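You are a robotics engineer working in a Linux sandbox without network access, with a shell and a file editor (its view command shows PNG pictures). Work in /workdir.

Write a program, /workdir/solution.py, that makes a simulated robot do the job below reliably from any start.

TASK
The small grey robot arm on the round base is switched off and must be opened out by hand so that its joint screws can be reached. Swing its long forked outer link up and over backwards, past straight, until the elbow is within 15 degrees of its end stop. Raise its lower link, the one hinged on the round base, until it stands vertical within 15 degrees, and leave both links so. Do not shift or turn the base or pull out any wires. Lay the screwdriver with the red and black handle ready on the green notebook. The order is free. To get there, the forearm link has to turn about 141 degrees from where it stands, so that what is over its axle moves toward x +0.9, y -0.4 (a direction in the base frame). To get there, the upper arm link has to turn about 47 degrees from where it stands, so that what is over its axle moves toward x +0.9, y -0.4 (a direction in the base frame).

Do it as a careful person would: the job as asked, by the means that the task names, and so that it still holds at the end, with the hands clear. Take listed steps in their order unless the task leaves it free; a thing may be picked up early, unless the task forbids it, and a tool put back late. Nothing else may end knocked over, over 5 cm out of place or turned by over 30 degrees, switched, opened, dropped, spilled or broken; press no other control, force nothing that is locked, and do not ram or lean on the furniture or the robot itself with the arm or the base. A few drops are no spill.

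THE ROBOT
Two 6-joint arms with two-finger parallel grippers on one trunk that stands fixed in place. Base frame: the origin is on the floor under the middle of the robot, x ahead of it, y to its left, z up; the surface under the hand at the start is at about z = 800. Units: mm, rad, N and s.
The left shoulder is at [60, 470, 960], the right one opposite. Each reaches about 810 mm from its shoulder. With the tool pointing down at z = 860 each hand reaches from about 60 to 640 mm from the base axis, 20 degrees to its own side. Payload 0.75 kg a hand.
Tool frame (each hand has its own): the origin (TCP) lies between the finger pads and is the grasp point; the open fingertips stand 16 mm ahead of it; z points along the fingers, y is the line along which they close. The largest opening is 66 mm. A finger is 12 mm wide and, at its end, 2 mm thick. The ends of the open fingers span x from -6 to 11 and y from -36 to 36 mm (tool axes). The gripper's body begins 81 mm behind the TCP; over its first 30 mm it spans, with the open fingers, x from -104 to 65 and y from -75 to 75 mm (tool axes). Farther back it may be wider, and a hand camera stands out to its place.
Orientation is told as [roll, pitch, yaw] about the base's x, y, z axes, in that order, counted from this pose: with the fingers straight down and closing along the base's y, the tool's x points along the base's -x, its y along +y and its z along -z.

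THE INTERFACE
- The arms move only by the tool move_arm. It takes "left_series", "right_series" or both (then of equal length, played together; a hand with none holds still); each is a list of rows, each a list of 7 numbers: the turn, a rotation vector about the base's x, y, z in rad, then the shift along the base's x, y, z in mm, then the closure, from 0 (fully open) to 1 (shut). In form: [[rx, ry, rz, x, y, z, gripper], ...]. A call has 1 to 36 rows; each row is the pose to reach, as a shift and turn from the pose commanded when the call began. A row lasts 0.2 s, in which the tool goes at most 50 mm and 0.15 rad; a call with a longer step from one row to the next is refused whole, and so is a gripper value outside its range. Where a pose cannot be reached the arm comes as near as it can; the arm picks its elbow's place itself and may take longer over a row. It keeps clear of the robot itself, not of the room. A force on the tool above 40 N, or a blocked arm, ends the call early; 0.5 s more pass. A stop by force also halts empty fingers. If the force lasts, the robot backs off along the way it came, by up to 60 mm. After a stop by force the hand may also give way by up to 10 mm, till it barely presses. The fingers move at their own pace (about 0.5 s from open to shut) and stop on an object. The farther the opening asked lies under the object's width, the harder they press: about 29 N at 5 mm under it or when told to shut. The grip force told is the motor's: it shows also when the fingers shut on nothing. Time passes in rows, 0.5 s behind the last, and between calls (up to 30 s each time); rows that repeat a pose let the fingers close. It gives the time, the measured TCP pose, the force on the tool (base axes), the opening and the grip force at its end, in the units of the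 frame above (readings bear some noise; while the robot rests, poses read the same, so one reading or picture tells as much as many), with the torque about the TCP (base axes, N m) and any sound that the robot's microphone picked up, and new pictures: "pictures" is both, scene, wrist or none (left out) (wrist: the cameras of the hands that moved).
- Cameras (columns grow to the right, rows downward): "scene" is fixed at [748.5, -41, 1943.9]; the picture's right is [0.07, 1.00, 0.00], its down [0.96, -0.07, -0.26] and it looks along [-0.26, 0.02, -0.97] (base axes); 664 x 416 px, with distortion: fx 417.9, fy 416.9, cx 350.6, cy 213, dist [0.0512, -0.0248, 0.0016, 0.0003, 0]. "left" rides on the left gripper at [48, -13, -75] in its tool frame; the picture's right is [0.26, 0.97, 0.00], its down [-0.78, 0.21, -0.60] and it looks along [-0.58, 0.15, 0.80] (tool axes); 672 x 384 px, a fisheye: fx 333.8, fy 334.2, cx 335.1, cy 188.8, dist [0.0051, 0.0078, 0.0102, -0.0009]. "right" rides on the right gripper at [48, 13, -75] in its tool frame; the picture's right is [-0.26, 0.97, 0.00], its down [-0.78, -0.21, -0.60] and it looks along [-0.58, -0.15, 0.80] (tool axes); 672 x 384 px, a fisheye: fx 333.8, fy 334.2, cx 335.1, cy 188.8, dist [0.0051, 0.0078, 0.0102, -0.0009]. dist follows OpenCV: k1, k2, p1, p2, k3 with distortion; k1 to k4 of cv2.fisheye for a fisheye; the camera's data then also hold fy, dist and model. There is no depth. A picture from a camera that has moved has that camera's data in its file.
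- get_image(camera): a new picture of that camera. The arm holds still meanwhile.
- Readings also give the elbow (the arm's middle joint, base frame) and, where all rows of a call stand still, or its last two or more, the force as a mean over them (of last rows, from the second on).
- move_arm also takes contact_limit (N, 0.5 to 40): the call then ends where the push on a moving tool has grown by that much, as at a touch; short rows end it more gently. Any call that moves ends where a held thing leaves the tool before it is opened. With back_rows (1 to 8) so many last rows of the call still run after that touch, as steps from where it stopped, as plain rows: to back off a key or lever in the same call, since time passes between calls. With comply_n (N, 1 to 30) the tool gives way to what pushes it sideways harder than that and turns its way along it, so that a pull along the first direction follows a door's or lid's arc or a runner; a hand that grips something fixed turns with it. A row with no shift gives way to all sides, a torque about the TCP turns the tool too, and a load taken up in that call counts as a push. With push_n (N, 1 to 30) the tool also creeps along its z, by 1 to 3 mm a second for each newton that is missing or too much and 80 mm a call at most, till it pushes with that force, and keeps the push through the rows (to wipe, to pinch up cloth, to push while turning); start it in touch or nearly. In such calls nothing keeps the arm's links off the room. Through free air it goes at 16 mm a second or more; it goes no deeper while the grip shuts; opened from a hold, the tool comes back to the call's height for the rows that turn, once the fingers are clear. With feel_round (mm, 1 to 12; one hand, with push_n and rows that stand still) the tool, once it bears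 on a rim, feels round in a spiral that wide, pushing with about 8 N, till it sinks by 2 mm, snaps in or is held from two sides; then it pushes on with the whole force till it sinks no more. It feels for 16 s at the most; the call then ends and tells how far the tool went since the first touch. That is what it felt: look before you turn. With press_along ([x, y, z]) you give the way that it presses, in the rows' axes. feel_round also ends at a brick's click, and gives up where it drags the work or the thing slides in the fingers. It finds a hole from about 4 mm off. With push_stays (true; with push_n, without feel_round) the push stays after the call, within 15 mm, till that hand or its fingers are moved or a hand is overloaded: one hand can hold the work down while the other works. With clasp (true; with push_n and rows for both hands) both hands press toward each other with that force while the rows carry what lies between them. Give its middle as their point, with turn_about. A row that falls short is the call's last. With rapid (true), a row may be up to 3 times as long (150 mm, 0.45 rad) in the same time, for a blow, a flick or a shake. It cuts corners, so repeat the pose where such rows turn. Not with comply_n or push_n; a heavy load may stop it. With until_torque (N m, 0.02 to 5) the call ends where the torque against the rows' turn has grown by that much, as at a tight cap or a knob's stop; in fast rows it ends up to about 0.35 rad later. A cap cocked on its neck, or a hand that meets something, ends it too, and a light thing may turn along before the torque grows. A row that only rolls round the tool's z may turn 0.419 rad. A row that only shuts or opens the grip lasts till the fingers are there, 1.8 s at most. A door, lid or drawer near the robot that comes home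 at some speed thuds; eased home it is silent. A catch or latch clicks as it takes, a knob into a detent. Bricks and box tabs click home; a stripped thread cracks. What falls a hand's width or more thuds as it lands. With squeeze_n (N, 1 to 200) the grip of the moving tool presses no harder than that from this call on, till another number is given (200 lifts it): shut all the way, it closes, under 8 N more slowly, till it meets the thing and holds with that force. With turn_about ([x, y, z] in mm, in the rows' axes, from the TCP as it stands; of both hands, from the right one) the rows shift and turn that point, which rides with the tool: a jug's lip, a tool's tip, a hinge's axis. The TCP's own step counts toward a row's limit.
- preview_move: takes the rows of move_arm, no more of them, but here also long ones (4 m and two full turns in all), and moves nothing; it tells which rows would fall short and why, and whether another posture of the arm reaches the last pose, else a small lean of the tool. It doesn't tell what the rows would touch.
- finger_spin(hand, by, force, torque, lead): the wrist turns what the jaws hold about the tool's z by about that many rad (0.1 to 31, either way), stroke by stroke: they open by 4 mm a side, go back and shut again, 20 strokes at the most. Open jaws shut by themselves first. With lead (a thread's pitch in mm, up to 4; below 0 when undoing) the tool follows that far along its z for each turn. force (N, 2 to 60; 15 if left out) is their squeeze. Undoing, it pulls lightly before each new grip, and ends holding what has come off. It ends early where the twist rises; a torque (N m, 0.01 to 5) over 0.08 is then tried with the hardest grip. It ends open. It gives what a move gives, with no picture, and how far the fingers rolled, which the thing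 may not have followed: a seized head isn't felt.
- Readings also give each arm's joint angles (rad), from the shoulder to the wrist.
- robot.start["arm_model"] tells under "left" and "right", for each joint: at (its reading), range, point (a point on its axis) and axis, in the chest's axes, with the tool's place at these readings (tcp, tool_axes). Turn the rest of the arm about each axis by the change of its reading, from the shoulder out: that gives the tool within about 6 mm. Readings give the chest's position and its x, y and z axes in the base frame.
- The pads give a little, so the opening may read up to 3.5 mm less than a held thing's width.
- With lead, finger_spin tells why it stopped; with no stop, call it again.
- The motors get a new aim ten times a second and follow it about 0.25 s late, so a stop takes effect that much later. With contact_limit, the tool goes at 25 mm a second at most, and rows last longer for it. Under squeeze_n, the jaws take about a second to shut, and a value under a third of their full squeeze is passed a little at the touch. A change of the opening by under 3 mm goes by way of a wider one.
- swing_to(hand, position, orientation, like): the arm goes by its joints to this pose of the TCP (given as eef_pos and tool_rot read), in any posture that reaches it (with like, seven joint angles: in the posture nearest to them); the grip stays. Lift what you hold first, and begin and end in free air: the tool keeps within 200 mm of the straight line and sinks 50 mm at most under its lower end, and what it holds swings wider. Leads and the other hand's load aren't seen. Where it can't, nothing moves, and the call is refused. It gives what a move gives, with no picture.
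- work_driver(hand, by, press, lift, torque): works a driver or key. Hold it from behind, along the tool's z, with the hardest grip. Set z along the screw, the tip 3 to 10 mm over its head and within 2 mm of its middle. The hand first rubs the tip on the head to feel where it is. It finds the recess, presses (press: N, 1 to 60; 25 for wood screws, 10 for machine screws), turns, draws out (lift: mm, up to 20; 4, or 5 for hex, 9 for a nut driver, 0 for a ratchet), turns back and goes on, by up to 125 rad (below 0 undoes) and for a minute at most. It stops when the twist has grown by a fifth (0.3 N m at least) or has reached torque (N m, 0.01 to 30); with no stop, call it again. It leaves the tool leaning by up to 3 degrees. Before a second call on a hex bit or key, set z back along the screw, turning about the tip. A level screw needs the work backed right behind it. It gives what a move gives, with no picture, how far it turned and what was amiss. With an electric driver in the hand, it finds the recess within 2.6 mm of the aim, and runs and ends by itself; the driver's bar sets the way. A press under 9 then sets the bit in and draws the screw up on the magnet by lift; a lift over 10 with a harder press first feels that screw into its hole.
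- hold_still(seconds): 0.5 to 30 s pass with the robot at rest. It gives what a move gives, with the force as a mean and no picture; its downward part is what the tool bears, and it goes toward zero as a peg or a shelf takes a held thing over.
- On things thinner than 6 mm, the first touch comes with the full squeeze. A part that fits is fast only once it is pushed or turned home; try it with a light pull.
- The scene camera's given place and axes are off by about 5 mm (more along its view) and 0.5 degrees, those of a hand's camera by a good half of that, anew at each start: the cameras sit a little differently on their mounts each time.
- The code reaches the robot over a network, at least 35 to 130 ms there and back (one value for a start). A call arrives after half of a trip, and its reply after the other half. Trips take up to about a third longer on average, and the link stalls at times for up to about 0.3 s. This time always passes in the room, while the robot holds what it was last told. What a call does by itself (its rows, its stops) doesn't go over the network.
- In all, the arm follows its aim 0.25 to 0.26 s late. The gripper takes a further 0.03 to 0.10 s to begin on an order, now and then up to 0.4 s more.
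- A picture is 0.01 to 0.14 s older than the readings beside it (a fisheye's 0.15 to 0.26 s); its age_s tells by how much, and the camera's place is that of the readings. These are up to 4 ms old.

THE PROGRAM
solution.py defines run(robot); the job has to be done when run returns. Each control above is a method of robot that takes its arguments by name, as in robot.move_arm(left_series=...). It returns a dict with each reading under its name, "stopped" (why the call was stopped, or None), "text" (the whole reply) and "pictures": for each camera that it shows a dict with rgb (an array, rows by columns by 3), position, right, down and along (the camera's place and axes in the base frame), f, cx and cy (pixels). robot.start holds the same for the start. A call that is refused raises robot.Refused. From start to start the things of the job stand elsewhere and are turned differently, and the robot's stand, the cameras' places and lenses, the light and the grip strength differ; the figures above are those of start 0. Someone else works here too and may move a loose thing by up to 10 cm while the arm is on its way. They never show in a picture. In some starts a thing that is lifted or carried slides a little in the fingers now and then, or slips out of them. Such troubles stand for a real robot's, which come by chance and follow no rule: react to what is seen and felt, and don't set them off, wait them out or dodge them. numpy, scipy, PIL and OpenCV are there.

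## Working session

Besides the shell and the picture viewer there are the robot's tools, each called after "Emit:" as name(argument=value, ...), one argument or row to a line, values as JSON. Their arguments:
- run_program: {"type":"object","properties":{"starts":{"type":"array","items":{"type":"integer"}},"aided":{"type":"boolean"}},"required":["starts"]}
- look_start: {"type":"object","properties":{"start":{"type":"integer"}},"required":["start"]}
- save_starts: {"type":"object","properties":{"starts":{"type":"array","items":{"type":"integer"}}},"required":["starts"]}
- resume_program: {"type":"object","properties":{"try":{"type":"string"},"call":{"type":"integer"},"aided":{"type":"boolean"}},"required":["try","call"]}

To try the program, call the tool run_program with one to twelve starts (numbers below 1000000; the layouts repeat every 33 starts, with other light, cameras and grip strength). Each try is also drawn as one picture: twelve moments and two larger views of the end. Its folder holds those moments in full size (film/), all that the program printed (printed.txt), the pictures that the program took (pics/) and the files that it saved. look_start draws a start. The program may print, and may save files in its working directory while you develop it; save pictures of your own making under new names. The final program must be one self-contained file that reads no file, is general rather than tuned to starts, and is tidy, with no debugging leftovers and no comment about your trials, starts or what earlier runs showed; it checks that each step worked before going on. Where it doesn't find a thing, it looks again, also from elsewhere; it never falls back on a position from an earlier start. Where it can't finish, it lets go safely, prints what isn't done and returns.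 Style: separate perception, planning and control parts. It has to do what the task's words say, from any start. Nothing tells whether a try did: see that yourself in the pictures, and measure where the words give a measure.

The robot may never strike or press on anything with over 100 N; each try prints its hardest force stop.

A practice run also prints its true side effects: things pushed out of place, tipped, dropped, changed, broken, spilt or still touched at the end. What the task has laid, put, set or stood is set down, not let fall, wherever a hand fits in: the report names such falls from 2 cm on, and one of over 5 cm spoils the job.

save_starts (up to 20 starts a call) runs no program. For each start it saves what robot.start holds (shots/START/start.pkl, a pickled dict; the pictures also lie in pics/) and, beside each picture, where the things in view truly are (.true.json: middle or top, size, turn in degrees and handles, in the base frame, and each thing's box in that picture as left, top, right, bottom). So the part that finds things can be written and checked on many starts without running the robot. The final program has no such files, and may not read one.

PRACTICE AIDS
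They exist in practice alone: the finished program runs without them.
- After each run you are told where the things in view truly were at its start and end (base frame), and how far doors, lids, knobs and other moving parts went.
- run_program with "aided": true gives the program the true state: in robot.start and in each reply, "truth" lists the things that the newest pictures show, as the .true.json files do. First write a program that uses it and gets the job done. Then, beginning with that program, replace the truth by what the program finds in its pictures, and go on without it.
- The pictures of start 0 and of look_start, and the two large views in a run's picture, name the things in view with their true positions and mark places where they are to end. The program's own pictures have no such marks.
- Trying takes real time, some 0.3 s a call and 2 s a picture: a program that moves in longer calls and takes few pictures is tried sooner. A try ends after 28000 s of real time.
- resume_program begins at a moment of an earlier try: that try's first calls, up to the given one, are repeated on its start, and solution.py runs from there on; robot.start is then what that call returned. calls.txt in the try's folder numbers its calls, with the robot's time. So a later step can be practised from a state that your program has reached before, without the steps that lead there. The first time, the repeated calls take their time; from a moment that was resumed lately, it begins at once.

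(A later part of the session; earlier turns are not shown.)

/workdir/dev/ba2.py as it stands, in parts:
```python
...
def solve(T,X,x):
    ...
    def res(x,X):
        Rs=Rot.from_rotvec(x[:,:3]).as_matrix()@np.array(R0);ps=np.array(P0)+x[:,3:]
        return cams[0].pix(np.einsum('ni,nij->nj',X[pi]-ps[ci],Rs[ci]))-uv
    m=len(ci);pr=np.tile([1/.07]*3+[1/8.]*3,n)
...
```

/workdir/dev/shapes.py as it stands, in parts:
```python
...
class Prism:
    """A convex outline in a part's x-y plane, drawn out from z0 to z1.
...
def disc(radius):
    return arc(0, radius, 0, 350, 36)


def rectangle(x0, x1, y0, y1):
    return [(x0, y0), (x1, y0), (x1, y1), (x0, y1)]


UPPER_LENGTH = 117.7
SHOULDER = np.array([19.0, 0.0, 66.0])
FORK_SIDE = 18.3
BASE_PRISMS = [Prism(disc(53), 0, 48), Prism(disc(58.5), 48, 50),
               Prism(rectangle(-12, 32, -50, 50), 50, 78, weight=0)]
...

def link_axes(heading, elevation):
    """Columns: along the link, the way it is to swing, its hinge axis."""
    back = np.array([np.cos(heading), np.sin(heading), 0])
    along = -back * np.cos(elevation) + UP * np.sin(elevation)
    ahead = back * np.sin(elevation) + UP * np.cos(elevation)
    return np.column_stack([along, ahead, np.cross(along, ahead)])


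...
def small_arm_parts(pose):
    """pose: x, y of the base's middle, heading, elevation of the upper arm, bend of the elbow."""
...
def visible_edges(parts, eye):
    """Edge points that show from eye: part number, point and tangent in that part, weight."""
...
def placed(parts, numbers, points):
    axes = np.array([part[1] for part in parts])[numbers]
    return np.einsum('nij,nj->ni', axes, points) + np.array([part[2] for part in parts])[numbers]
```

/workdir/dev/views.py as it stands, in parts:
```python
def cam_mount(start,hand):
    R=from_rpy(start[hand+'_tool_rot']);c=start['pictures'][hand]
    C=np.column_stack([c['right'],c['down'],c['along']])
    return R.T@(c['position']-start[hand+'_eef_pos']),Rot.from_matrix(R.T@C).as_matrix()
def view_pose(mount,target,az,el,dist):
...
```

View /workdir/pics/v.png

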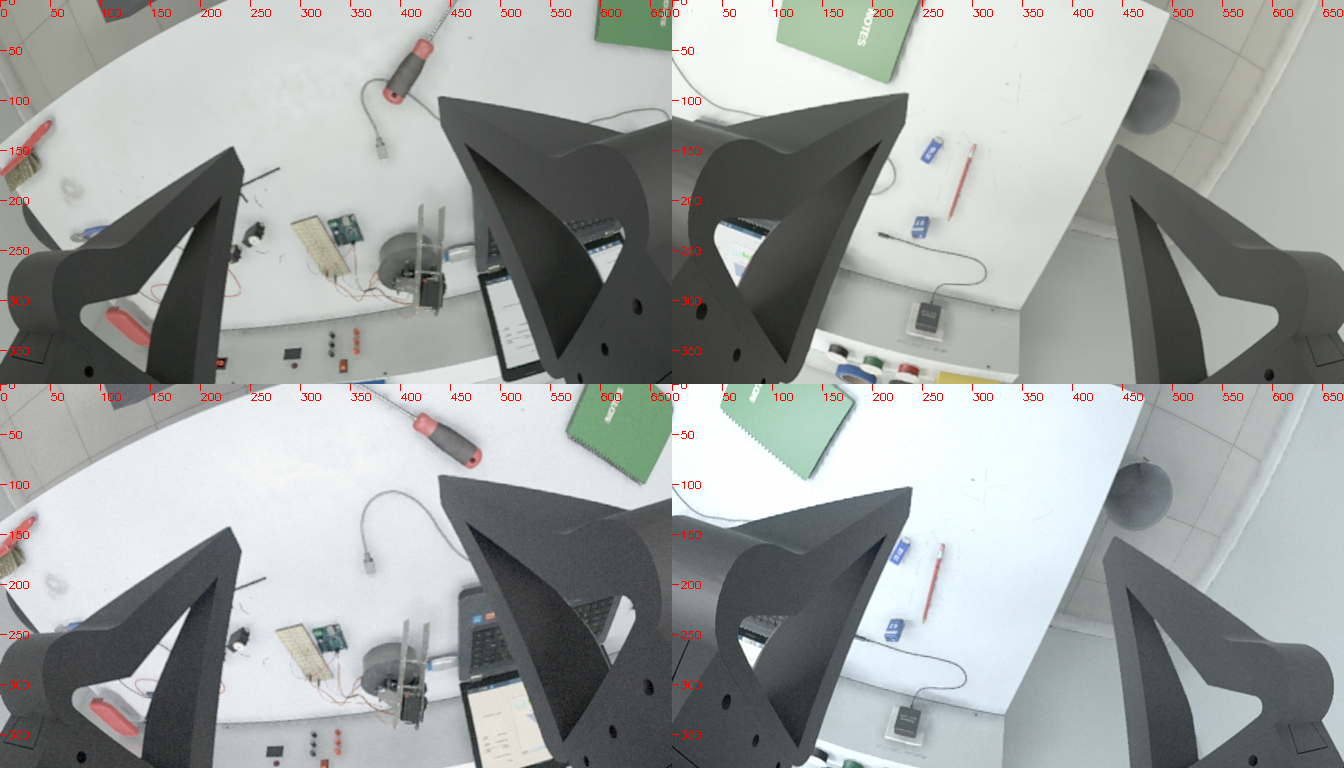

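```bash
cd /workdir/dev; cat > p0_head.py <<'E'
"""Open out the small robot arm by hand and lay the screwdriver on the notebook.

Parts: geometry, shapes, perception, planning, control, job. Units: mm, rad, s.
"""
import cv2
import numpy as np
from scipy.spatial.transform import Rotation

TABLE = 800.0
UP = np.array([0.0, 0.0, 1.0])
DEG = np.pi / 180


class Trouble(Exception):
    """A step could not be done."""


# -------------------------------------------------------------- geometry

def unit(vector):
    vector = np.asarray(vector, float)
    return vector / np.linalg.norm(vector)


def rotm(vector):
    return cv2.Rodrigues(np.asarray(vector, float))[0]


def rotv(matrix):
    return Rotation.from_matrix(matrix).as_rotvec()


def upright(matrix):
    """The rotation nearest to a rounded matrix."""
    return Rotation.from_matrix(matrix).as_matrix()


def frame(z, y):
    z = unit(z)
    y = unit(y - z * (y @ z))
    return np.column_stack([np.cross(y, z), y, z])


def level(angle):
    return np.array([np.cos(angle), np.sin(angle), 0.0])


def wrap(angle, period=2 * np.pi):
    return (angle + period / 2) % period - period / 2


class Chain:
    """Forward and inverse kinematics of one arm, and its camera's place on the tool."""

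    JOINTS = [0, 1, 3, 4, 5, 6]

    def __init__(self, start, side):
        model, chest = start['arm_model'][side], np.array(start['chest position'])
        self.side = side
        self.zero = np.array(model['at'])[self.JOINTS]
        self.limits = np.array(model['range'])[self.JOINTS]
        self.points = np.array(model['point'])[self.JOINTS] + chest
        self.axes = np.array([unit(model['axis'][i]) for i in self.JOINTS])
        self.tcp = np.array(model['tcp']) + chest
        self.tool = upright(np.array(model['tool_axes']).T)
        picture = start['pictures'][side]
        self.camera_place = (np.array(picture['position']) - self.tcp) @ self.tool
        self.camera_axes = self.tool.T @ upright(np.column_stack([picture[k] for k in ('right', 'down', 'along')]))

    def joints_in(self, reply):
        return np.array(reply[self.side + '_joint angles'])[self.JOINTS]

    def links(self, joints):
        turn, shift, points, axes = np.eye(3), np.zeros(3), [], []
        for point, axis, angle in zip(self.points, self.axes, joints - self.zero):
            points.append(turn @ point + shift)
            axes.append(turn @ axis)
            step = rotm(axis * angle)
            turn, shift = turn @ step, turn @ (point - step @ point) + shift
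        return turn @ self.tcp + shift, turn @ self.tool, np.array(points), np.array(axes)

    def pose(self, joints):
        return self.links(joints)[:2]

    def solve(self, place, axes, seed):
        """Joint angles near seed for a tool pose, or None."""
        joints = np.array(seed, float)
        for _ in range(60):
            tcp, tool, points, hinges = self.links(joints)
            error = np.r_[place - tcp, 200 * rotv(axes @ tool.T)]
            if np.linalg.norm(error) < 0.2:
                return joints
            jacobian = np.vstack([np.cross(hinges, tcp - points).T, 200 * hinges.T])
            step = np.linalg.solve(jacobian.T @ jacobian + 25 * np.eye(6), jacobian.T @ error)
            joints = np.clip(joints + step * min(1, 0.4 / np.abs(step).max()), *self.limits.T)
        return None


E
cat > p2_percept.py <<'E'
# ------------------------------------------------------------ perception

BINS = 12
FINGER_OUTLINES = [[(233, 147), (243, 170), (210, 384), (0, 384), (0, 300), (12, 262), (35, 251), (85, 250)],
                   [(439, 97), (620, 132), (672, 118), (672, 384), (553, 384), (441, 125)]]


def sample(image, pixels):
    pixels = np.asarray(pixels, np.float32)
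    flat = cv2.remap(image, pixels.reshape(-1, pixels.shape[-2], 2), None, cv2.INTER_LINEAR)
    return flat.reshape(pixels.shape[:-1] + image.shape[2:])


class View:
    """One picture with its lens, its edges and, for a hand's camera, the joint angles."""

    def __init__(self, picture, chain=None, joints=None):
        self.chain, self.joints = chain, joints
        self.source = chain.side if chain else 'scene'
        self.rgb = np.asarray(picture['rgb'])
        self.place = np.array(picture['position'], float)
        self.axes = upright(np.column_stack([picture[k] for k in ('right', 'down', 'along')]))
        self.focal = np.array([picture['f'], picture.get('fy', picture['f'])])
        self.centre = np.array([picture['cx'], picture['cy']])
        self.dist = np.array(picture.get('dist', np.zeros(5)), float)
        self.fisheye = picture.get('model') == 'fisheye'
        self.free = np.pad(np.ones(np.subtract(self.rgb.shape[:2], 6), np.float32), 3)
        if chain:
            for outline in FINGER_OUTLINES:
                outline = np.array([(x if chain.side == 'right' else 671 - x, y) for x, y in outline], np.int32)
                cv2.fillPoly(self.free, [outline], 0)
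                cv2.polylines(self.free, [outline], True, 0, 22)
        self._find_edges()

    def _find_edges(self):
        tones = cv2.GaussianBlur(np.log(self.rgb.astype(np.float32) + 20), (0, 0), 0.8)
        self.gx, self.gy = (cv2.Sobel(tones, -1, dx, dy, scale=1 / 8) for dx, dy in ((1, 0), (0, 1)))
        xx, xy, yy = ((a * b).mean(2) for a, b in ((self.gx, self.gx), (self.gx, self.gy), (self.gy, self.gy)))
        size = np.sqrt(np.hypot(xx - yy, 2 * xy))
        self.faint = 0.012 + 2 * np.percentile(size, 30)
        strength = size ** 2 / (size ** 2 + self.faint ** 2) * self.free
        angle = 0.5 * np.arctan2(2 * xy, xx - yy)
        maps = np.array([cv2.GaussianBlur(strength * np.cos(angle - k * np.pi / BINS) ** 12, (0, 0), 2.0)[::2, ::2]
                         for k in range(BINS)])
        self.oriented = maps - maps.mean(0)

    def pixels(self, local):
        if self.fisheye:
            radius = np.hypot(local[..., 0], local[..., 1]) + 1e-9
            angle = np.arctan2(radius, local[..., 2])
            scale = angle * np.polyval([*self.dist[3::-1], 1], np.minimum(angle, 1.4) ** 2) / radius
            return local[..., :2] * scale[..., None] * self.focal + self.centre
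        x, y = local[..., 0] / local[..., 2], local[..., 1] / local[..., 2]
        k1, k2, p1, p2, k3 = self.dist
        r2 = np.minimum(x * x + y * y, 1.5)
        scale = 1 + r2 * (k1 + r2 * (k2 + r2 * k3))
        bent = [x * scale + 2 * p1 * x * y + p2 * (r2 + 2 * x * x), y * scale + p1 * (r2 + 2 * y * y) + 2 * p2 * x * y]
        return np.stack(bent, -1) * self.focal + self.centre

    def camera(self, error):
        """The camera's true place and axes, given the errors of its mount and of the joints."""
        if not self.chain:
            return self.place + error[3:6], self.axes @ rotm(error[:3])
        tcp, tool = self.chain.pose(self.joints + error[6:])
        return tcp + tool @ (self.chain.camera_place + error[3:6]), tool @ self.chain.camera_axes @ rotm(error[:3])

    def best_shift(self, pixels, normals, weights, reach):
        """The shift, within reach, that lays an outline best on the picture's edges, and its score."""
        half = int(reach // 2) + 1
        maps = np.pad(self.oriented, ((0, 0), (2 * half, 2 * half), (2 * half, 2 * half)))
        bins = np.round(np.arctan2(normals[:, 1], normals[:, 0]) * BINS / np.pi).astype(int) % BINS
        corners = np.round(pixels / 2).astype(int) + half
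        size = 2 * half + 1
        scores = np.zeros((size, size), np.float32)
        for k, (x, y), weight in zip(bins, corners, weights):
            if 0 <= x <= maps.shape[2] - size and 0 <= y <= maps.shape[1] - size:
                scores += weight * maps[k, y:y + size, x:x + size]
        y, x = np.unravel_index(scores.argmax(), scores.shape)
        return 2.0 * (np.array([x, y]) - half), scores[y, x] / weights.sum()

    def nearest_edges(self, pixels, normals, reach):
        """For each outline point: how far along its normal an edge lies, and how clear it is (0 to 1)."""
        steps = np.arange(-2 * reach, 2 * reach + 0.1, 0.5)
        spots = pixels[:, None] + steps[:, None] * normals[:, None]
        gx, gy = sample(self.gx, spots), sample(self.gy, spots)
        nx, ny = normals[:, None, None, 0], normals[:, None, None, 1]
        across, along = ((gx * nx + gy * ny) ** 2).mean(2), ((gx * ny - gy * nx) ** 2).mean(2)
        clear = across / (across + 6 * along + self.faint ** 2) * sample(self.free, spots)
        left, middle, right = across[:, :-2], across[:, 1:-1], across[:, 2:]
        peaks = clear[:, 1:-1] * ((middle >= left) & (middle > right))
        best = np.arange(len(pixels)), (peaks * np.exp(-0.5 * (steps[1:-1] / reach) ** 2)).argmax(1)
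        curve = np.minimum(left[best] - 2 * middle[best] + right[best], -1e-12)
        return steps[1:-1][best[1]] + np.clip(0.25 * (left[best] - right[best]) / curve, -0.25, 0.25), peaks[best]


class Belief:
    """A joint Gaussian estimate of the things' poses and of the cameras' and joints' errors."""

    def __init__(self):
        self.mean, self.cov, self.slots = np.zeros(0), np.zeros((0, 0)), {}
        self.reset('scene', np.zeros(6), [0.5 * DEG] * 3 + [5, 5, 8])
        for side in ('left', 'right'):
            self.reset(side, np.zeros(12), [0.3 * DEG] * 3 + [2.5] * 3 + [0.4 * DEG] * 3 + [2.5 * DEG] * 3)

    def __getitem__(self, name):
        return self.mean[self.slots[name]].copy()

    def reset(self, name, mean, sigma):
        if name not in self.slots:
            self.slots[name] = np.arange(len(mean)) + len(self.mean)
            self.mean, self.cov = np.r_[self.mean, mean], np.pad(self.cov, (0, len(mean)))
        slots = self.slots[name]
        self.cov[slots], self.cov[:, slots] = 0, 0
        self.loosen(name, sigma, mean)

    def loosen(self, name, sigma, mean=None):
        slots = self.slots[name]
        self.cov[slots, slots] += np.square(sigma)
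        if mean is not None:
            self.mean[slots] = mean

    def adopt(self, slots, mean, cov):
        gain = np.linalg.solve(self.cov[np.ix_(slots, slots)], self.cov[slots]).T
        self.mean = self.mean + gain @ (mean - self.mean[slots])
        self.cov = self.cov + gain @ (cov - self.cov[np.ix_(slots, slots)]) @ gain.T


class Match:
    """Lays a thing's edge model on one view.

    The state holds the thing's pose, the camera's errors and a small error of this view alone.
    """

    JITTER = np.array([0.3 * DEG] * 3 + [1.5] * 3)
    NOISE = 2.5

    def __init__(self, belief, view, name):
        self.belief, self.view, self.parts = belief, view, MODELS[name]
        self.slots = np.r_[belief.slots[name], belief.slots[view.source]]
        self.count = len(belief.slots[name])
        self.prior = np.r_[belief.mean[self.slots], np.zeros(6)]
        self.cov = np.pad(belief.cov[np.ix_(self.slots, self.slots)], (0, 6))
        self.cov[-6:, -6:] = np.diag((self.JITTER * (1 if view.chain else 0.1)) ** 2)
        self.information = np.linalg.inv(self.cov)
        self.state, self.posterior, self.support = self.prior, self.cov, 0.0

    def camera(self, state):
        place, axes = self.view.camera(state[self.count:-6])
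        return place + state[-3:], axes @ rotm(state[-6:-3])

    def project(self, state, numbers, points):
        place, axes = self.camera(state)
        return self.view.pixels((placed(self.parts(state[:self.count]), numbers, points) - place) @ axes)

    def outline(self, state):
        numbers, points, tangents, weights = visible_edges(self.parts(state[:self.count]), self.camera(state)[0])
        pixels = self.project(state, numbers, points)
        along = self.project(state, numbers, points + tangents) - pixels
        lengths = np.linalg.norm(along, axis=1) + 1e-9
        normals = along[:, ::-1] * [1, -1] / lengths[:, None]
        return numbers, points, pixels, normals, weights * np.minimum(lengths / np.median(lengths), 1)

    def jacobian(self, state, numbers, points):
        steps = 1e-3 * np.sqrt(np.diag(self.cov))
        pixels = self.project(state, numbers, points)
        return np.stack([(self.project(state + step, numbers, points) - pixels) / step.sum()
                         for step in np.diag(steps)], -1)

    def correct(self, state, jacobian, errors, weights):
        weighted = jacobian.T * weights / self.NOISE ** 2
        cov = np.linalg.inv(weighted @ jacobian + self.information)
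        return state + cov @ (weighted @ errors + self.information @ (self.prior - state)), cov

    def refine(self, state):
        for reach in (5, 4, 3, 2.5, 2, 1.5, 1.5, 1.5):
            numbers, points, pixels, normals, weights = self.outline(state)
            errors, clear = self.view.nearest_edges(pixels, normals, reach)
            jacobian = np.einsum('ni,nij->nj', normals, self.jacobian(state, numbers, points))
            agree = clear / (1 + (errors / (0.7 * reach)) ** 2)
            state, cov = self.correct(state, jacobian, errors, weights * agree)
        shown = weights @ sample(self.view.free, pixels[None])[0]
        return state, cov, weights @ agree / max(shown, 0.4 * weights.sum())

    def surprise(self, state):
        return (state - self.prior) @ self.information @ (state - self.prior)

    def search(self, tries=60, keep=4):
        """Tries poses drawn from the belief, slides each over the picture and refines the best."""
        numbers, points, *_ = self.outline(self.prior)
        slide = self.jacobian(self.prior, numbers, points).mean(0)
        scatter = slide @ self.cov @ slide.T
        gain = self.cov @ slide.T @ np.linalg.inv(scatter)
        reach = min(4 + 3 * np.sqrt(np.linalg.eigvalsh(scatter)[-1]), 110)
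        draws = np.random.default_rng(0).standard_normal((tries, len(self.prior))) @ np.linalg.cholesky(self.cov).T
        draws[0] = 0
        guesses = []
        for draw in draws:
            state = self.prior + draw - gain @ slide @ draw
            _, _, pixels, normals, weights = self.outline(state)
            shift, score = self.view.best_shift(pixels, normals, weights, reach)
            guesses.append((score, state, shift))
        results = []
        for _, state, shift in sorted(guesses, key=lambda guess: -guess[0])[:keep]:
            numbers, points, pixels, _, _ = self.outline(state)
            for _ in range(3):
                errors = (pixels + shift - self.project(state, numbers, points)).ravel()
                jacobian = self.jacobian(state, numbers, points).reshape(len(errors), -1)
                state, _ = self.correct(state, jacobian, errors, np.full(len(errors), 0.3))
            results.append(self.refine(state))
        self.state, self.posterior, self.support = max(results, key=lambda r: r[2] - 0.003 * self.surprise(r[0]))
        return self

    def adopt(self):
        self.belief.adopt(self.slots, self.state[:-6], self.posterior[:-6, :-6])


E
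cat > lib.py <<'E'
import pickle,sys,time,glob,json
for f in ('p0_head.py','p1_shapes.py','p2_percept.py'): exec(open('/workdir/dev/'+f).read())
np.set_printoptions(suppress=True,precision=2,linewidth=170)
def overlay(m,state=None,size=(220,200),k=2,txt=''):
    state=m.state if state is None else state
    uv=m.outline(state)[2];rgb=m.view.rgb;H,W=rgb.shape[:2]
    c=(uv.min(0)+uv.max(0))/2
    if size is None: size=(W,H)
    x0=int(np.clip(c[0]-size[0]/2,0,W-size[0]));y0=int(np.clip(c[1]-size[1]/2,0,H-size[1]))
    im=cv2.resize(rgb[y0:y0+size[1],x0:x0+size[0]],None,fx=k,fy=k,interpolation=cv2.INTER_CUBIC)
    im=(255*(im/255.)**.75).astype(np.uint8)
    for u in uv: cv2.circle(im,tuple(int(a) for a in np.round((u-[x0,y0]+.5)*k-.5)),1,(255,0,255),-1)
    if m.view.chain: im=im[::-1,::-1].copy()
    cv2.putText(im,txt+' %.2f'%m.support,(3,14),0,.5,(255,255,0),1);return im
def show(ims,cols):
    h=max(i.shape[0] for i in ims);w=max(i.shape[1] for i in ims)
    ims=[np.pad(i,((0,h-i.shape[0]),(0,w-i.shape[1]),(0,0))) for i in ims];ims+=[ims[0]*0]*(-len(ims)%cols)
    cv2.imwrite('/workdir/pics/v.png',np.vstack([np.hstack(ims[i:i+cols]) for i in range(0,len(ims),cols)])[...,::-1])
def armdeg(p): return np.r_[p[:2],np.degrees(p[2:])+[0,0,134.8]]
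def start(i): return pickle.load(open(f'/workdir/shots/{i}/start.pkl','rb'))
def truth(i):
    T={}
    for f in glob.glob(f'/workdir/shots/{i}/**/*.true.json',recursive=True):
        d=json.load(open(f));d=d if isinstance(d,list) else d.get('things',d)
        T.update({t['name']:t for t in d})
    return T
E
cp shapes.py p1_shapes.py; cat >> p1_shapes.py <<'E'


MODELS = {'arm': small_arm_parts}


E
sed -i 's/^SHOULDER = .*/SHOULDER = np.array([17.0, -6.0, 66.0])/; s/disc(53)/disc(55)/; s/disc(58.5)/disc(60)/' p1_shapes.py
cat > t5.py <<'E'
from lib import *
L=pickle.load(open('../runs/003_start0/log.pkl','rb'))
ch=Chain(L[0],'right');B=Belief()
B.reset('arm',[762,-283,-25.5*DEG,42.8*DEG,-95.8*DEG],[12,12,5*DEG,4*DEG,4*DEG])
ims=[];S=[]
for r in L:
    t=time.time();v=View(r['pictures']['right'],ch,ch.joints_in(r));m=Match(B,v,'arm').search()
    if m.support>.3: m.adopt();S.append((r['pictures']['right'],v.joints,m.state))
    print('%.2f %.1fs'%(m.support,time.time()-t),armdeg(B['arm']),np.degrees(B['right'][6:]),B['right'][3:6],np.degrees(m.state[-6:-3]),m.state[-3:])
    ims.append(overlay(m,size=(260,260),k=1.5))
pickle.dump(S,open('S.pkl','wb'))
show(ims[:12],4)
E
python3 t5.py
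```

```text
0.54 1.3s [ 762.3  -278.28  -25.76   42.61   38.24] [-0.06  0.04  0.05  0.12  1.65  1.51] [ 0.   -0.2   0.15] [ 0.03 -0.02  0.02] [-0.   -0.07 -0.05]
0.55 1.1s [ 756.81 -280.6   -26.21   43.16   37.52] [-0.05  0.02  0.01  0.56  1.82  2.14] [-0.24 -0.3  -0.1 ] [-0.04  0.06  0.03] [ 0.27  0.12 -0.11]
0.53 1.1s [ 756.4  -280.68  -26.22   43.39   37.06] [-0.05  0.01 -0.01  0.54  1.93  2.1 ] [-0.25 -0.27 -0.35] [ 0.02 -0.03 -0.01] [-0.18  0.03 -0.03]
0.49 1.2s [ 755.05 -279.58  -26.28   43.62   37.39] [-0.07 -0.02 -0.09  0.84  2.    2.39] [ 0.05  0.21 -0.32] [ 0.08 -0.02  0.16] [ 0.26 -0.21 -0.44]
0.49 1.2s [ 754.59 -279.56  -26.17   43.65   37.6 ] [-0.07 -0.02 -0.13  0.9   2.    2.39] [ 0.59  0.11 -0.5 ] [ 0.06 -0.08  0.06] [ 0.08  0.75 -0.05]
0.49 1.1s [ 756.85 -279.13  -25.99   43.45   37.73] [-0.07  0.01 -0.11  0.78  1.78  2.29] [-0.2   0.38 -0.05] [0.02 0.03 0.02] [-0.23  0.87  0.41]
0.59 1.2s [ 757.43 -279.18  -25.92   43.45   37.8 ] [-0.07  0.   -0.1   0.72  1.79  2.27] [-0.68  0.44  0.09] [ 0.13 -0.05 -0.1 ] [-0.32  0.65  0.01]
0.50 1.2s [ 758.   -279.21  -25.94   43.53   37.74] [-0.06  0.02 -0.11  0.7   1.75  2.3 ] [-1.05  0.48  0.3 ] [ 0.02 -0.05 -0.12] [-0.15  0.32 -0.98]
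0.55 1.1s [ 758.31 -279.45  -25.94   43.5    37.74] [-0.06  0.03 -0.11  0.62  1.75  2.3 ] [-1.13  0.42  0.57] [ 0.14  0.03 -0.07] [-0.27  0.29 -0.68]
0.55 1.1s [ 758.18 -279.66  -25.99   43.44   37.77] [-0.05  0.05 -0.11  0.58  1.76  2.35] [-0.7   0.63  0.68] [0.01 0.08 0.06] [-0.34 -0.03 -0.99]
0.55 1.1s [ 758.14 -279.82  -25.98   43.45   37.76] [-0.05  0.02 -0.09  0.58  1.74  2.35] [-0.7   0.44  0.7 ] [-0.02 -0.09 -0.05] [0.35 0.14 0.19]
0.52 1.1s [ 758.19 -279.66  -25.96   43.45   37.8 ] [-0.05  0.04 -0.09  0.59  1.73  2.35] [-0.75  0.51  0.61] [-0.02 -0.   -0.01] [-0.22 -0.23 -0.07]
0.59 1.1s [ 758.35 -279.45  -25.95   43.46   37.82] [-0.06  0.06 -0.09  0.6   1.71  2.35] [-0.99  0.57  0.42] [ 0.04 -0.03 -0.  ] [-0.39 -0.53  0.16]
0.55 1.0s [ 758.61 -279.17  -25.91   43.45   37.82] [-0.06  0.09 -0.13  0.59  1.71  2.32] [-1.05  0.68  0.48] [ 0.04 -0.02 -0.02] [-0.73 -0.5  -0.41]
0.57 1.1s [ 758.79 -279.22  -25.92   43.45   37.82] [-0.06  0.1  -0.14  0.59  1.68  2.34] [-1.21  0.66  0.51] [-0.01 -0.15 -0.07] [ 0.41  0.32 -0.32]
```

View /workdir/pics/v.png

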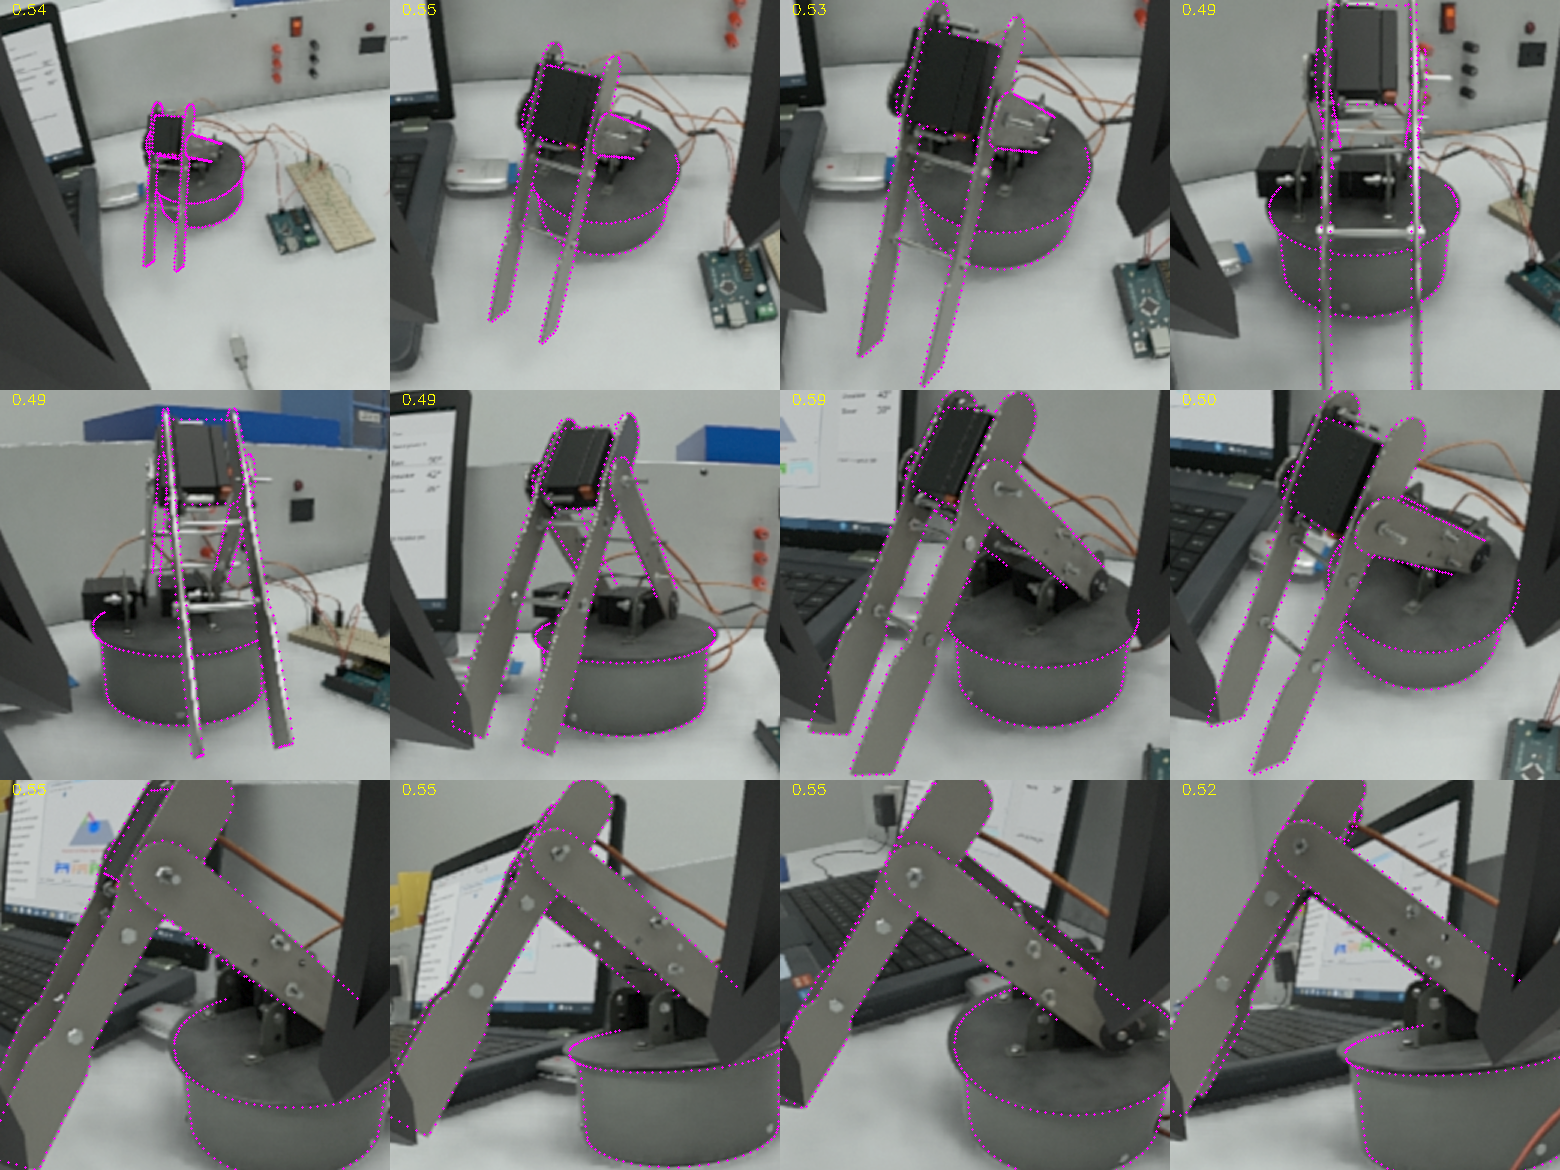

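```bash
cd /workdir/dev; cat > t6.py <<'E'
from lib import *
import scipy.linalg as sl
D=dict(rb=55,hb=48,rd=60,td=2,su=17,sa=-6,sz=66,L=117.7,un=22,uf=22,uh=12,fs=18.3,h1=12,h2=9,h3=12.2,tail=-31.5,r1=10,r2=17,r3=73,r4=81,tip=134,s0=-30,s1=10,sh=10,sn=17,sf=17,ue=0,fo=0)
def build(d):
    g=globals();d=type('d',(),d)
    g['UPPER_LENGTH']=d.L;g['SHOULDER']=np.array([d.su,d.sa,d.sz])
    g['BASE_PRISMS']=[Prism(disc(d.rb),0,d.hb),Prism(disc(d.rd),d.hb,d.hb+d.td),Prism(rectangle(-12,28,-25,55),52,76,weight=0)]
    g['UPPER_PRISMS']=[Prism(arc(d.L+d.ue,d.uh,-90,90,7)+arc(0,d.uh,90,270,7),z-1,z+1) for z in(d.un,-d.uf)]
    g['FORK_PRISMS']=[Prism(np.array(o)+[0,d.fo],z-1,z+1,s) for z in(-d.fs,d.fs) for o,s in(
     ([(d.r2,-d.h2),(d.r2,d.h2),(d.r1,d.h1)]+arc(d.tail,d.h1,90,270,7)+[(d.r1,-d.h1)],[0]),(rectangle(d.r2,d.r3,-d.h2,d.h2),[1,3]),
     ([(d.r3,d.h2),(d.r3,-d.h2),(d.r4,-d.h3),(d.tip,-d.h3),(d.tip,d.h3),(d.r4,d.h3)],[0]))]+[Prism(rectangle(d.s0,d.s1,-d.sh,d.sh),-d.sf,d.sn,weight=.5)]
def allpts(state):
    parts=small_arm_parts(state[:5]);return np.vstack([p.points@a.T+o for P,a,o in parts for p in P]),parts
print(link_axes(-25.5*DEG,0.7))
M=[];s0=start(0);ch=Chain(s0,'right')
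def addrun(views,truths,xy):
    B=Belief();B.reset('arm',[*xy,-25.5*DEG,0,0],[8,8,3*DEG,1,1]);out=[]
    for v,(al,f,tt) in zip(views,truths):
        B.loosen('arm',[2,2,1*DEG,0,0]);sl_=B.slots['arm'][3:];B.cov[sl_]=0;B.cov[:,sl_]=0;B.cov[sl_,sl_]=(0.15*DEG)**2;B.mean[sl_]=[al*DEG,(f-134.8)*DEG]
        m=Match(B,v,'arm').search(20)
        if m.support>.35: m.adopt();out.append(m)
        else: print('miss',m.support)
    return out
def q_of(ch,pic):
    R=upright(np.column_stack([pic[k] for k in('right','down','along')]))@ch.camera_axes.T
    return ch.solve(np.array(pic['position'])-R@ch.camera_place,R,[.1,.7,1,1.2,.9,0])
build(D)
L=pickle.load(open('../runs/003_start0/log.pkl','rb'))
M+=addrun([View(r['pictures']['right'],ch,ch.joints_in(r)) for r in L[1:]],[(42.8,39,0)]*14,(762,-283))
for st,y,al in((0,-283,88.1),(1,-283,92),(17,-233,87.8)):
    L=pickle.load(open(f'../runs/009_start{st}/log.pkl','rb'));ch=Chain(L[0],'right')
    V=[View(L[i]['pictures']['right'],ch,q_of(ch,L[i]['pictures']['right'])) for i in(1,2,4,5)]
    M+=addrun(V,[(42.8,39,0)]*2+[(al,180,0)]*2,(762,y))
keys=list(D);d0=np.array([D[k] for k in keys],float);d=d0.copy()
for it in range(8):
    H=np.eye(len(d))/3**2;g=(d0-d)/3**2
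    build(dict(zip(keys,d)));rows=[]
    for m in M:
        m.state,_,m.support=m.refine(m.state)
        n,p,uv,nr,w=m.outline(m.state);e,c=m.view.nearest_edges(uv,nr,1.5);w=w*c/(1+e**2)
        J=np.einsum('ni,nij->nj',nr,m.jacobian(m.state,n,p));P,parts=allpts(m.state)
        from scipy.spatial import cKDTree
        idx=cKDTree(P).query(placed(parts,n,p))[1];rows.append([m,idx,nr,w,e,J,uv,[]])
    for k in range(len(d)):
        d2=d.copy();d2[k]+=1e-4;build(dict(zip(keys,d2)))
        for m,idx,nr,w,e,J,uv,Jd in rows:
            pl,ax=m.camera(m.state);Jd.append(((m.view.pixels((allpts(m.state)[0][idx]-pl)@ax)-uv)*nr).sum(1)/1e-4)
    for m,idx,nr,w,e,J,uv,Jd in rows:
        Jd=np.clip(np.array(Jd).T,-8,8);W=w/m.NOISE**2
        A=J.T*W@J+m.information;Bm=J.T*W@Jd;gx=J.T*W@e+m.information@(m.prior-m.state)
        H+=Jd.T*W@Jd-Bm.T@np.linalg.solve(A,Bm);g+=Jd.T*W@e-Bm.T@np.linalg.solve(A,gx)
    d=d+np.linalg.solve(H,g)*1.3+np.random.randn(len(d))*1e-2;print(it,np.mean([m.support for m in M]))
print({k:round(float(x),1) for k,x in zip(keys,d)});print(np.sqrt(np.diag(np.linalg.inv(H))))
build(dict(zip(keys,d)))
show([overlay(m,size=(260,300),k=1.5) for m in [M[i] for i in(2,5,8,13)]+M[16:18]+M[20:22]+M[-4:]],4)
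E
python3 t6.py
```

```text
[[-0.69  0.58  0.43]
 [ 0.33 -0.28  0.9 ]
 [ 0.64  0.76  0.  ]]
0 0.5183111391369576
1 0.5181577088090802
2 0.5181248216588451
3 0.5180914938057766
4 0.51807641201002
5 0.5181396910768872
6 0.5181553386371129
7 0.5181071067493559
{'rb': 55.0, 'hb': 48.0, 'rd': 60.0, 'td': 2.0, 'su': 17.0, 'sa': -6.0, 'sz': 66.0, 'L': 117.7, 'un': 22.0, 'uf': 22.0, 'uh': 12.0, 'fs': 18.3, 'h1': 12.0, 'h2': 9.0, 'h3': 12.2, 'tail': -31.5, 'r1': 10.0, 'r2': 17.0, 'r3': 73.0, 'r4': 81.0, 'tip': 134.0, 's0': -30.0, 's1': 10.0, 'sh': 10.0, 'sn': 17.0, 'sf': 17.0, 'ue': 0.0, 'fo': -0.0}
[3. 3. 3. 3. 3. 3. 3. 3. 3. 3. 3. 3. 3. 3. 3. 3. 3. 3. 3. 3. 3. 3. 3. 3. 3. 3. 3. 3.]
```

View /workdir/pics/v.png

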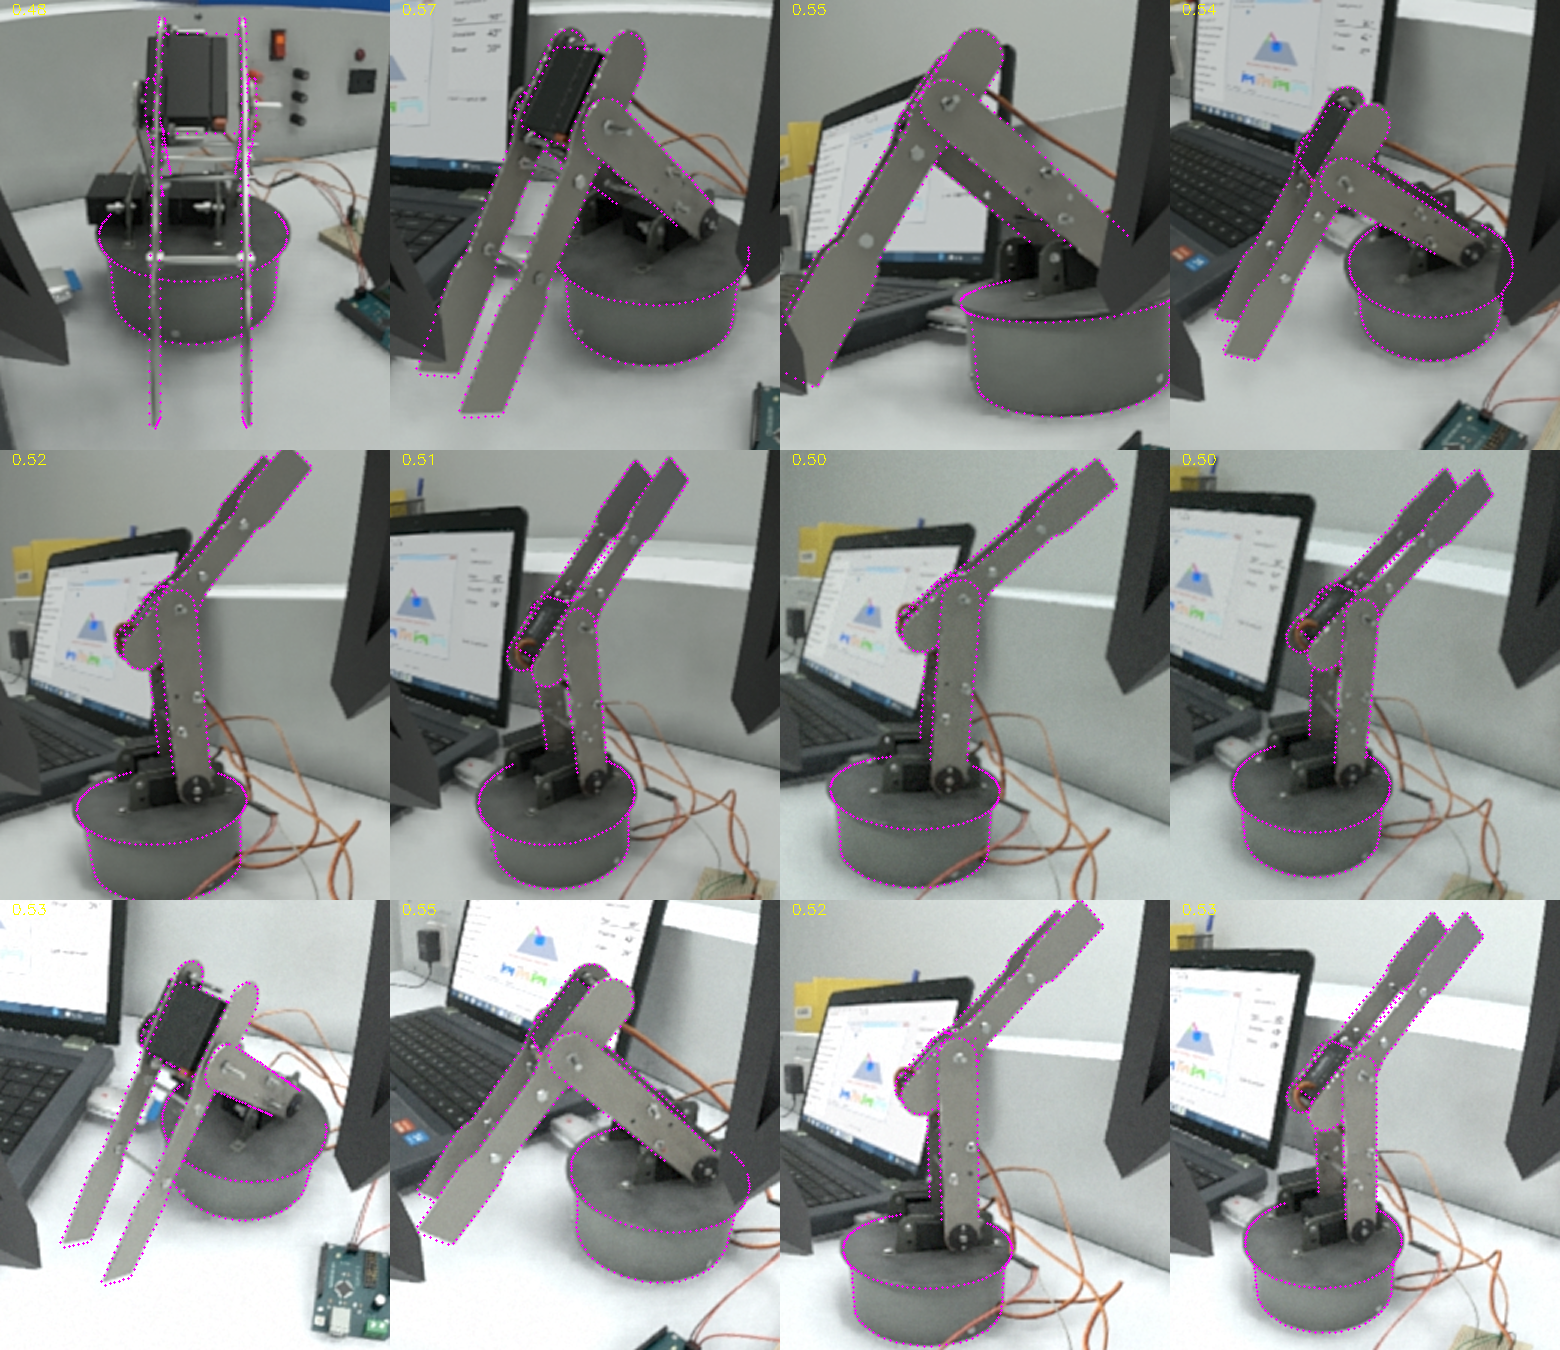

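```bash
cd /workdir/dev; sed -i "s/g=globals();d=type/g=sys.modules['lib'].__dict__;d=type/" t6.py; python3 t6.py
```

```text
[[-0.69  0.58  0.43]
 [ 0.33 -0.28  0.9 ]
 [ 0.64  0.76  0.  ]]
0 0.5117593135090543
1 0.588219479714793
2 0.607582830988047
3 0.6030498297143535
4 0.6078908090793974
5 0.603994098883263
6 0.6110659636754039
7 0.608891032793325
{'rb': 55.9, 'hb': 47.8, 'rd': 61.7, 'td': 3.2, 'su': 19.1, 'sa': -4.5, 'sz': 64.7, 'L': 117.3, 'un': 25.4, 'uf': 21.8, 'uh': 11.8, 'fs': 18.5, 'h1': 12.1, 'h2': 8.6, 'h3': 12.1, 'tail': -32.6, 'r1': 8.9, 'r2': 18.5, 'r3': 72.4, 'r4': 80.3, 'tip': 133.4, 's0': -29.7, 's1': 9.4, 'sh': 9.5, 'sn': 17.9, 'sf': 15.8, 'ue': 0.4, 'fo': 0.1}
[0.2  0.29 0.24 0.46 0.33 0.38 0.42 0.48 0.3  0.25 0.08 0.09 0.14 0.1  0.11 0.27 1.4  1.24 1.23 1.27 0.42 0.46 0.53 0.46 0.63 0.65 0.31 0.2 ]
```

```bash
cd /workdir/dev; python3 - <<'E'
s=open('p1_shapes.py').read()
a=s.index('UPPER_LENGTH =');b=s.index('def link_axes')
s=s[:a]+'''UPPER_LENGTH = 117.5
SHOULDER = np.array([19.0, -4.5, 65.0])
FORK_SIDE = 18.5
BASE_PRISMS = [Prism(disc(56), 0, 48), Prism(disc(61.7), 48, 51),
               Prism(rectangle(-12, 28, -25, 55), 52, 76, weight=0)]
UPPER_PRISMS = [Prism(arc(UPPER_LENGTH, 12, -90, 90, 7) + arc(0, 12, 90, 270, 7), z - 1, z + 1)
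                for z in (-21.8, 25.4)]
FORK_PRISMS = [Prism(outline, z - 1, z + 1, seams) for z in (-FORK_SIDE, FORK_SIDE) for outline, seams in (
    ([(18.5, -8.6), (18.5, 8.6), (9, 12.1)] + arc(-32.6, 12.1, 90, 270, 7) + [(9, -12.1)], [0]),
    (rectangle(18.5, 72.4, -8.6, 8.6), [1, 3]),
    ([(72.4, 8.6), (72.4, -8.6), (80.3, -12.1), (133.4, -12.1), (133.4, 12.1), (80.3, 12.1)], [0]))]
FORK_PRISMS.append(Prism(rectangle(-30, 9.5, -9.5, 9.5), -16, 17.5, weight=0.5))


'''+s[b:]
open('p1_shapes.py','w').write(s)
E
cat > t7.py <<'E'
from lib import *
ims=[]
for i in range(int(sys.argv[1]),int(sys.argv[2])):
    s=start(i);T=truth(i);S=T['upper arm link']['pivot'];tr=np.array([S[0]-17,S[1]+8]);t=time.time()
    v=View(s['pictures']['scene']);R=[]
    for x in(620,760):
        for y in range(-560,1,140):
            B=Belief();B.reset('arm',[x,y,-24*DEG,43*DEG,-96*DEG],[35,35,6*DEG,4*DEG,4*DEG])
            R.append(Match(B,v,'arm').search(8,1))
    R.sort(key=lambda m:-m.support);m=R[0];other=max([r.support for r in R if np.linalg.norm(r.state[:2]-m.state[:2])>50])
    B=m.belief;m.adopt();e1=armdeg(B['arm'])-[*tr,-25.5,42.8,39]
    ch=Chain(s,'right');m2=Match(B,View(s['pictures']['right'],ch,ch.joints_in(s)),'arm').search(30,3);m2.adopt()
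    print(i,'%.2f %.2f'%(m.support,other),e1.round(0),'%.2f'%m2.support,(armdeg(B['arm'])-[*tr,-25.5,42.8,39]).round(0),np.degrees(B['right'][9:]).round(1),'%.0fs'%(time.time()-t))
    ims+=[overlay(m,size=(110,110),k=2,txt=str(i))]
show(ims,6)
E
export OMP_NUM_THREADS=1; python3 t7.py 17 33 > o2 & python3 t7.py 0 17 > o1; wait; cat o1 o2
```

```text
0 0.57 0.17 [ 0.  2.  1. -0.  1.] 0.56 [ 0.  7.  1. -1.  1.] [0.3 1.7 1.4] 2s
1 0.58 0.25 [ 5. -2. -0. -1.  2.] 0.52 [ 7.  1. -0. -0.  2.] [ 1.6 -1.8 -1.9] 2s
2 0.61 0.30 [-1. 11.  0. -1.  1.] 0.55 [ 0. 10.  0. -0.  1.] [ 1.2  0.2 -0.4] 2s
3 0.59 0.29 [-18.  14.   0.   0.   1.] 0.58 [-4.  8.  1. -0.  0.] [-0.4  0.7  0. ] 2s
4 0.58 0.26 [ 8.  5.  0. -1.  2.] 0.60 [ 9.  8.  0. -1.  0.] [ 1.  -0.5  1.9] 2s
5 0.54 0.20 [0. 9. 0. 0. 1.] 0.58 [ 6.  3.  0. -0.  1.] [-0.9 -1.6 -2.2] 2s
6 0.59 0.25 [-4. 21.  1.  1. -0.] 0.65 [-1. 18.  2. -1. -1.] [ 2.1 -0.6  2.6] 2s
7 0.59 0.17 [-4.  0. -1.  0.  2.] 0.55 [ 4.  5. -0. -1.  1.] [ 2.9 -0.5  2.5] 2s
8 0.59 0.18 [-3. 16.  0.  0.  1.] 0.48 [ 3.  8.  0. -0.  1.] [-0.2 -0.9 -1.7] 2s
9 0.63 0.19 [ 4. 14. -0. -0.  1.] 0.51 [ 3.  4. -0. -0.  1.] [-2.  -0.9 -4.4] 2s
10 0.51 0.19 [-24.   4.  -0.   0.   0.] 0.50 [-8.  2. -0. -1. -1.] [-0.5  0.5  1.2] 2s
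11 0.58 0.32 [-3. -3.  0. -0.  1.] 0.51 [ 3.  2.  0. -1.  1.] [ 0.7 -1.1  1.1] 2s
12 0.61 0.21 [-1. 12. -0.  1.  1.] 0.56 [ 3.  6. -0. -0.  1.] [ 0.6  0.6 -0.5] 2s
13 0.62 0.31 [ 4. 18.  0. -1.  0.] 0.54 [ 7. 11.  0. -1.  1.] [ 2.9 -0.7 -1.8] 2s
14 0.60 0.29 [-4. -9. -0. -0.  2.] 0.53 [ 3. -7. -0. -0.  2.] [ 0.2 -2.  -2.7] 2s
15 0.57 0.28 [ 8. -2.  1. -0.  1.] 0.60 [ 5.  7.  1. -0.  1.] [ 1.5 -0.8  2. ] 3s
16 0.60 0.26 [ 0.  6.  0. -0.  1.] 0.54 [ 3.  5.  0. -0.  1.] [ 0.3 -1.  -1.3] 3s
17 0.55 0.25 [ 6. -9. -0. -1.  0.] 0.58 [ 6. -7. -1. -1.  1.] [-0.3 -0.5 -1.1] 2s
18 0.56 0.27 [ 4. 12.  1.  1. -0.] 0.48 [8. 3. 1. 1. 1.] [-4.5 -1.8 -4.6] 2s
19 0.59 0.18 [ 6. 11.  0. -0.  1.] 0.52 [ 8.  3.  0. -1.  2.] [-2.1 -0.6 -2.5] 2s
20 0.59 0.18 [ 8. 17.  0.  0.  0.] 0.50 [12.  5.  1. -0.  1.] [-1.8 -2.6 -3.1] 2s
21 0.55 0.17 [ 1. 18.  0.  0.  0.] 0.60 [ 2. 12.  0.  0. -0.] [ 3.  -2.3 -0.5] 2s
22 0.58 0.22 [-3.  8.  0. -0.  1.] 0.51 [ 0. 10.  0. -0.  0.] [1.7 1.3 1.5] 2s
23 0.64 0.18 [-6. 21. -0. -0.  0.] 0.47 [ 6. 20.  1. -1. -0.] [ 6.  -0.4  2.7] 2s
24 0.56 0.21 [ 3. 20.  0. -0.  0.] 0.54 [12.  9.  1. -1. -1.] [-2.2 -2.2 -0.2] 2s
25 0.63 0.27 [ 8. 11.  1. -1.  1.] 0.52 [ 6.  8.  1. -1.  0.] [-0.4 -0.8 -0.5] 2s
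26 0.59 0.33 [ 1. -9.  0. -1.  2.] 0.57 [ 4. -6. -0. -1.  2.] [-0.9  1.   0.1] 2s
27 0.59 0.18 [-1. 18.  1. -1.  1.] 0.55 [ 7. 14.  1. -1.  0.] [ 2.8 -1.  -1. ] 2s
28 0.59 0.21 [-1.  5. -0. -0.  1.] 0.62 [-1.  3. -0. -0.  1.] [ 1.7  0.9 -2.5] 2s
29 0.60 0.23 [-2.  4.  1. -0.  1.] 0.61 [ 2. -0.  1.  0.  1.] [-3.7 -0.3 -1.5] 2s
30 0.59 0.24 [-2. -1.  1. -1.  2.] 0.58 [ 1.  5.  1. -1.  0.] [0.6 0.4 1.9] 2s
31 0.64 0.32 [-5. 12.  0. -0.  1.] 0.55 [ 3.  8.  1. -1. -0.] [0.1 0.2 0.4] 2s
32 0.58 0.22 [ 8. 14.  0. -0.  1.] 0.52 [ 6. 13.  1. -1.  1.] [0.7 1.6 2. ] 2s
```

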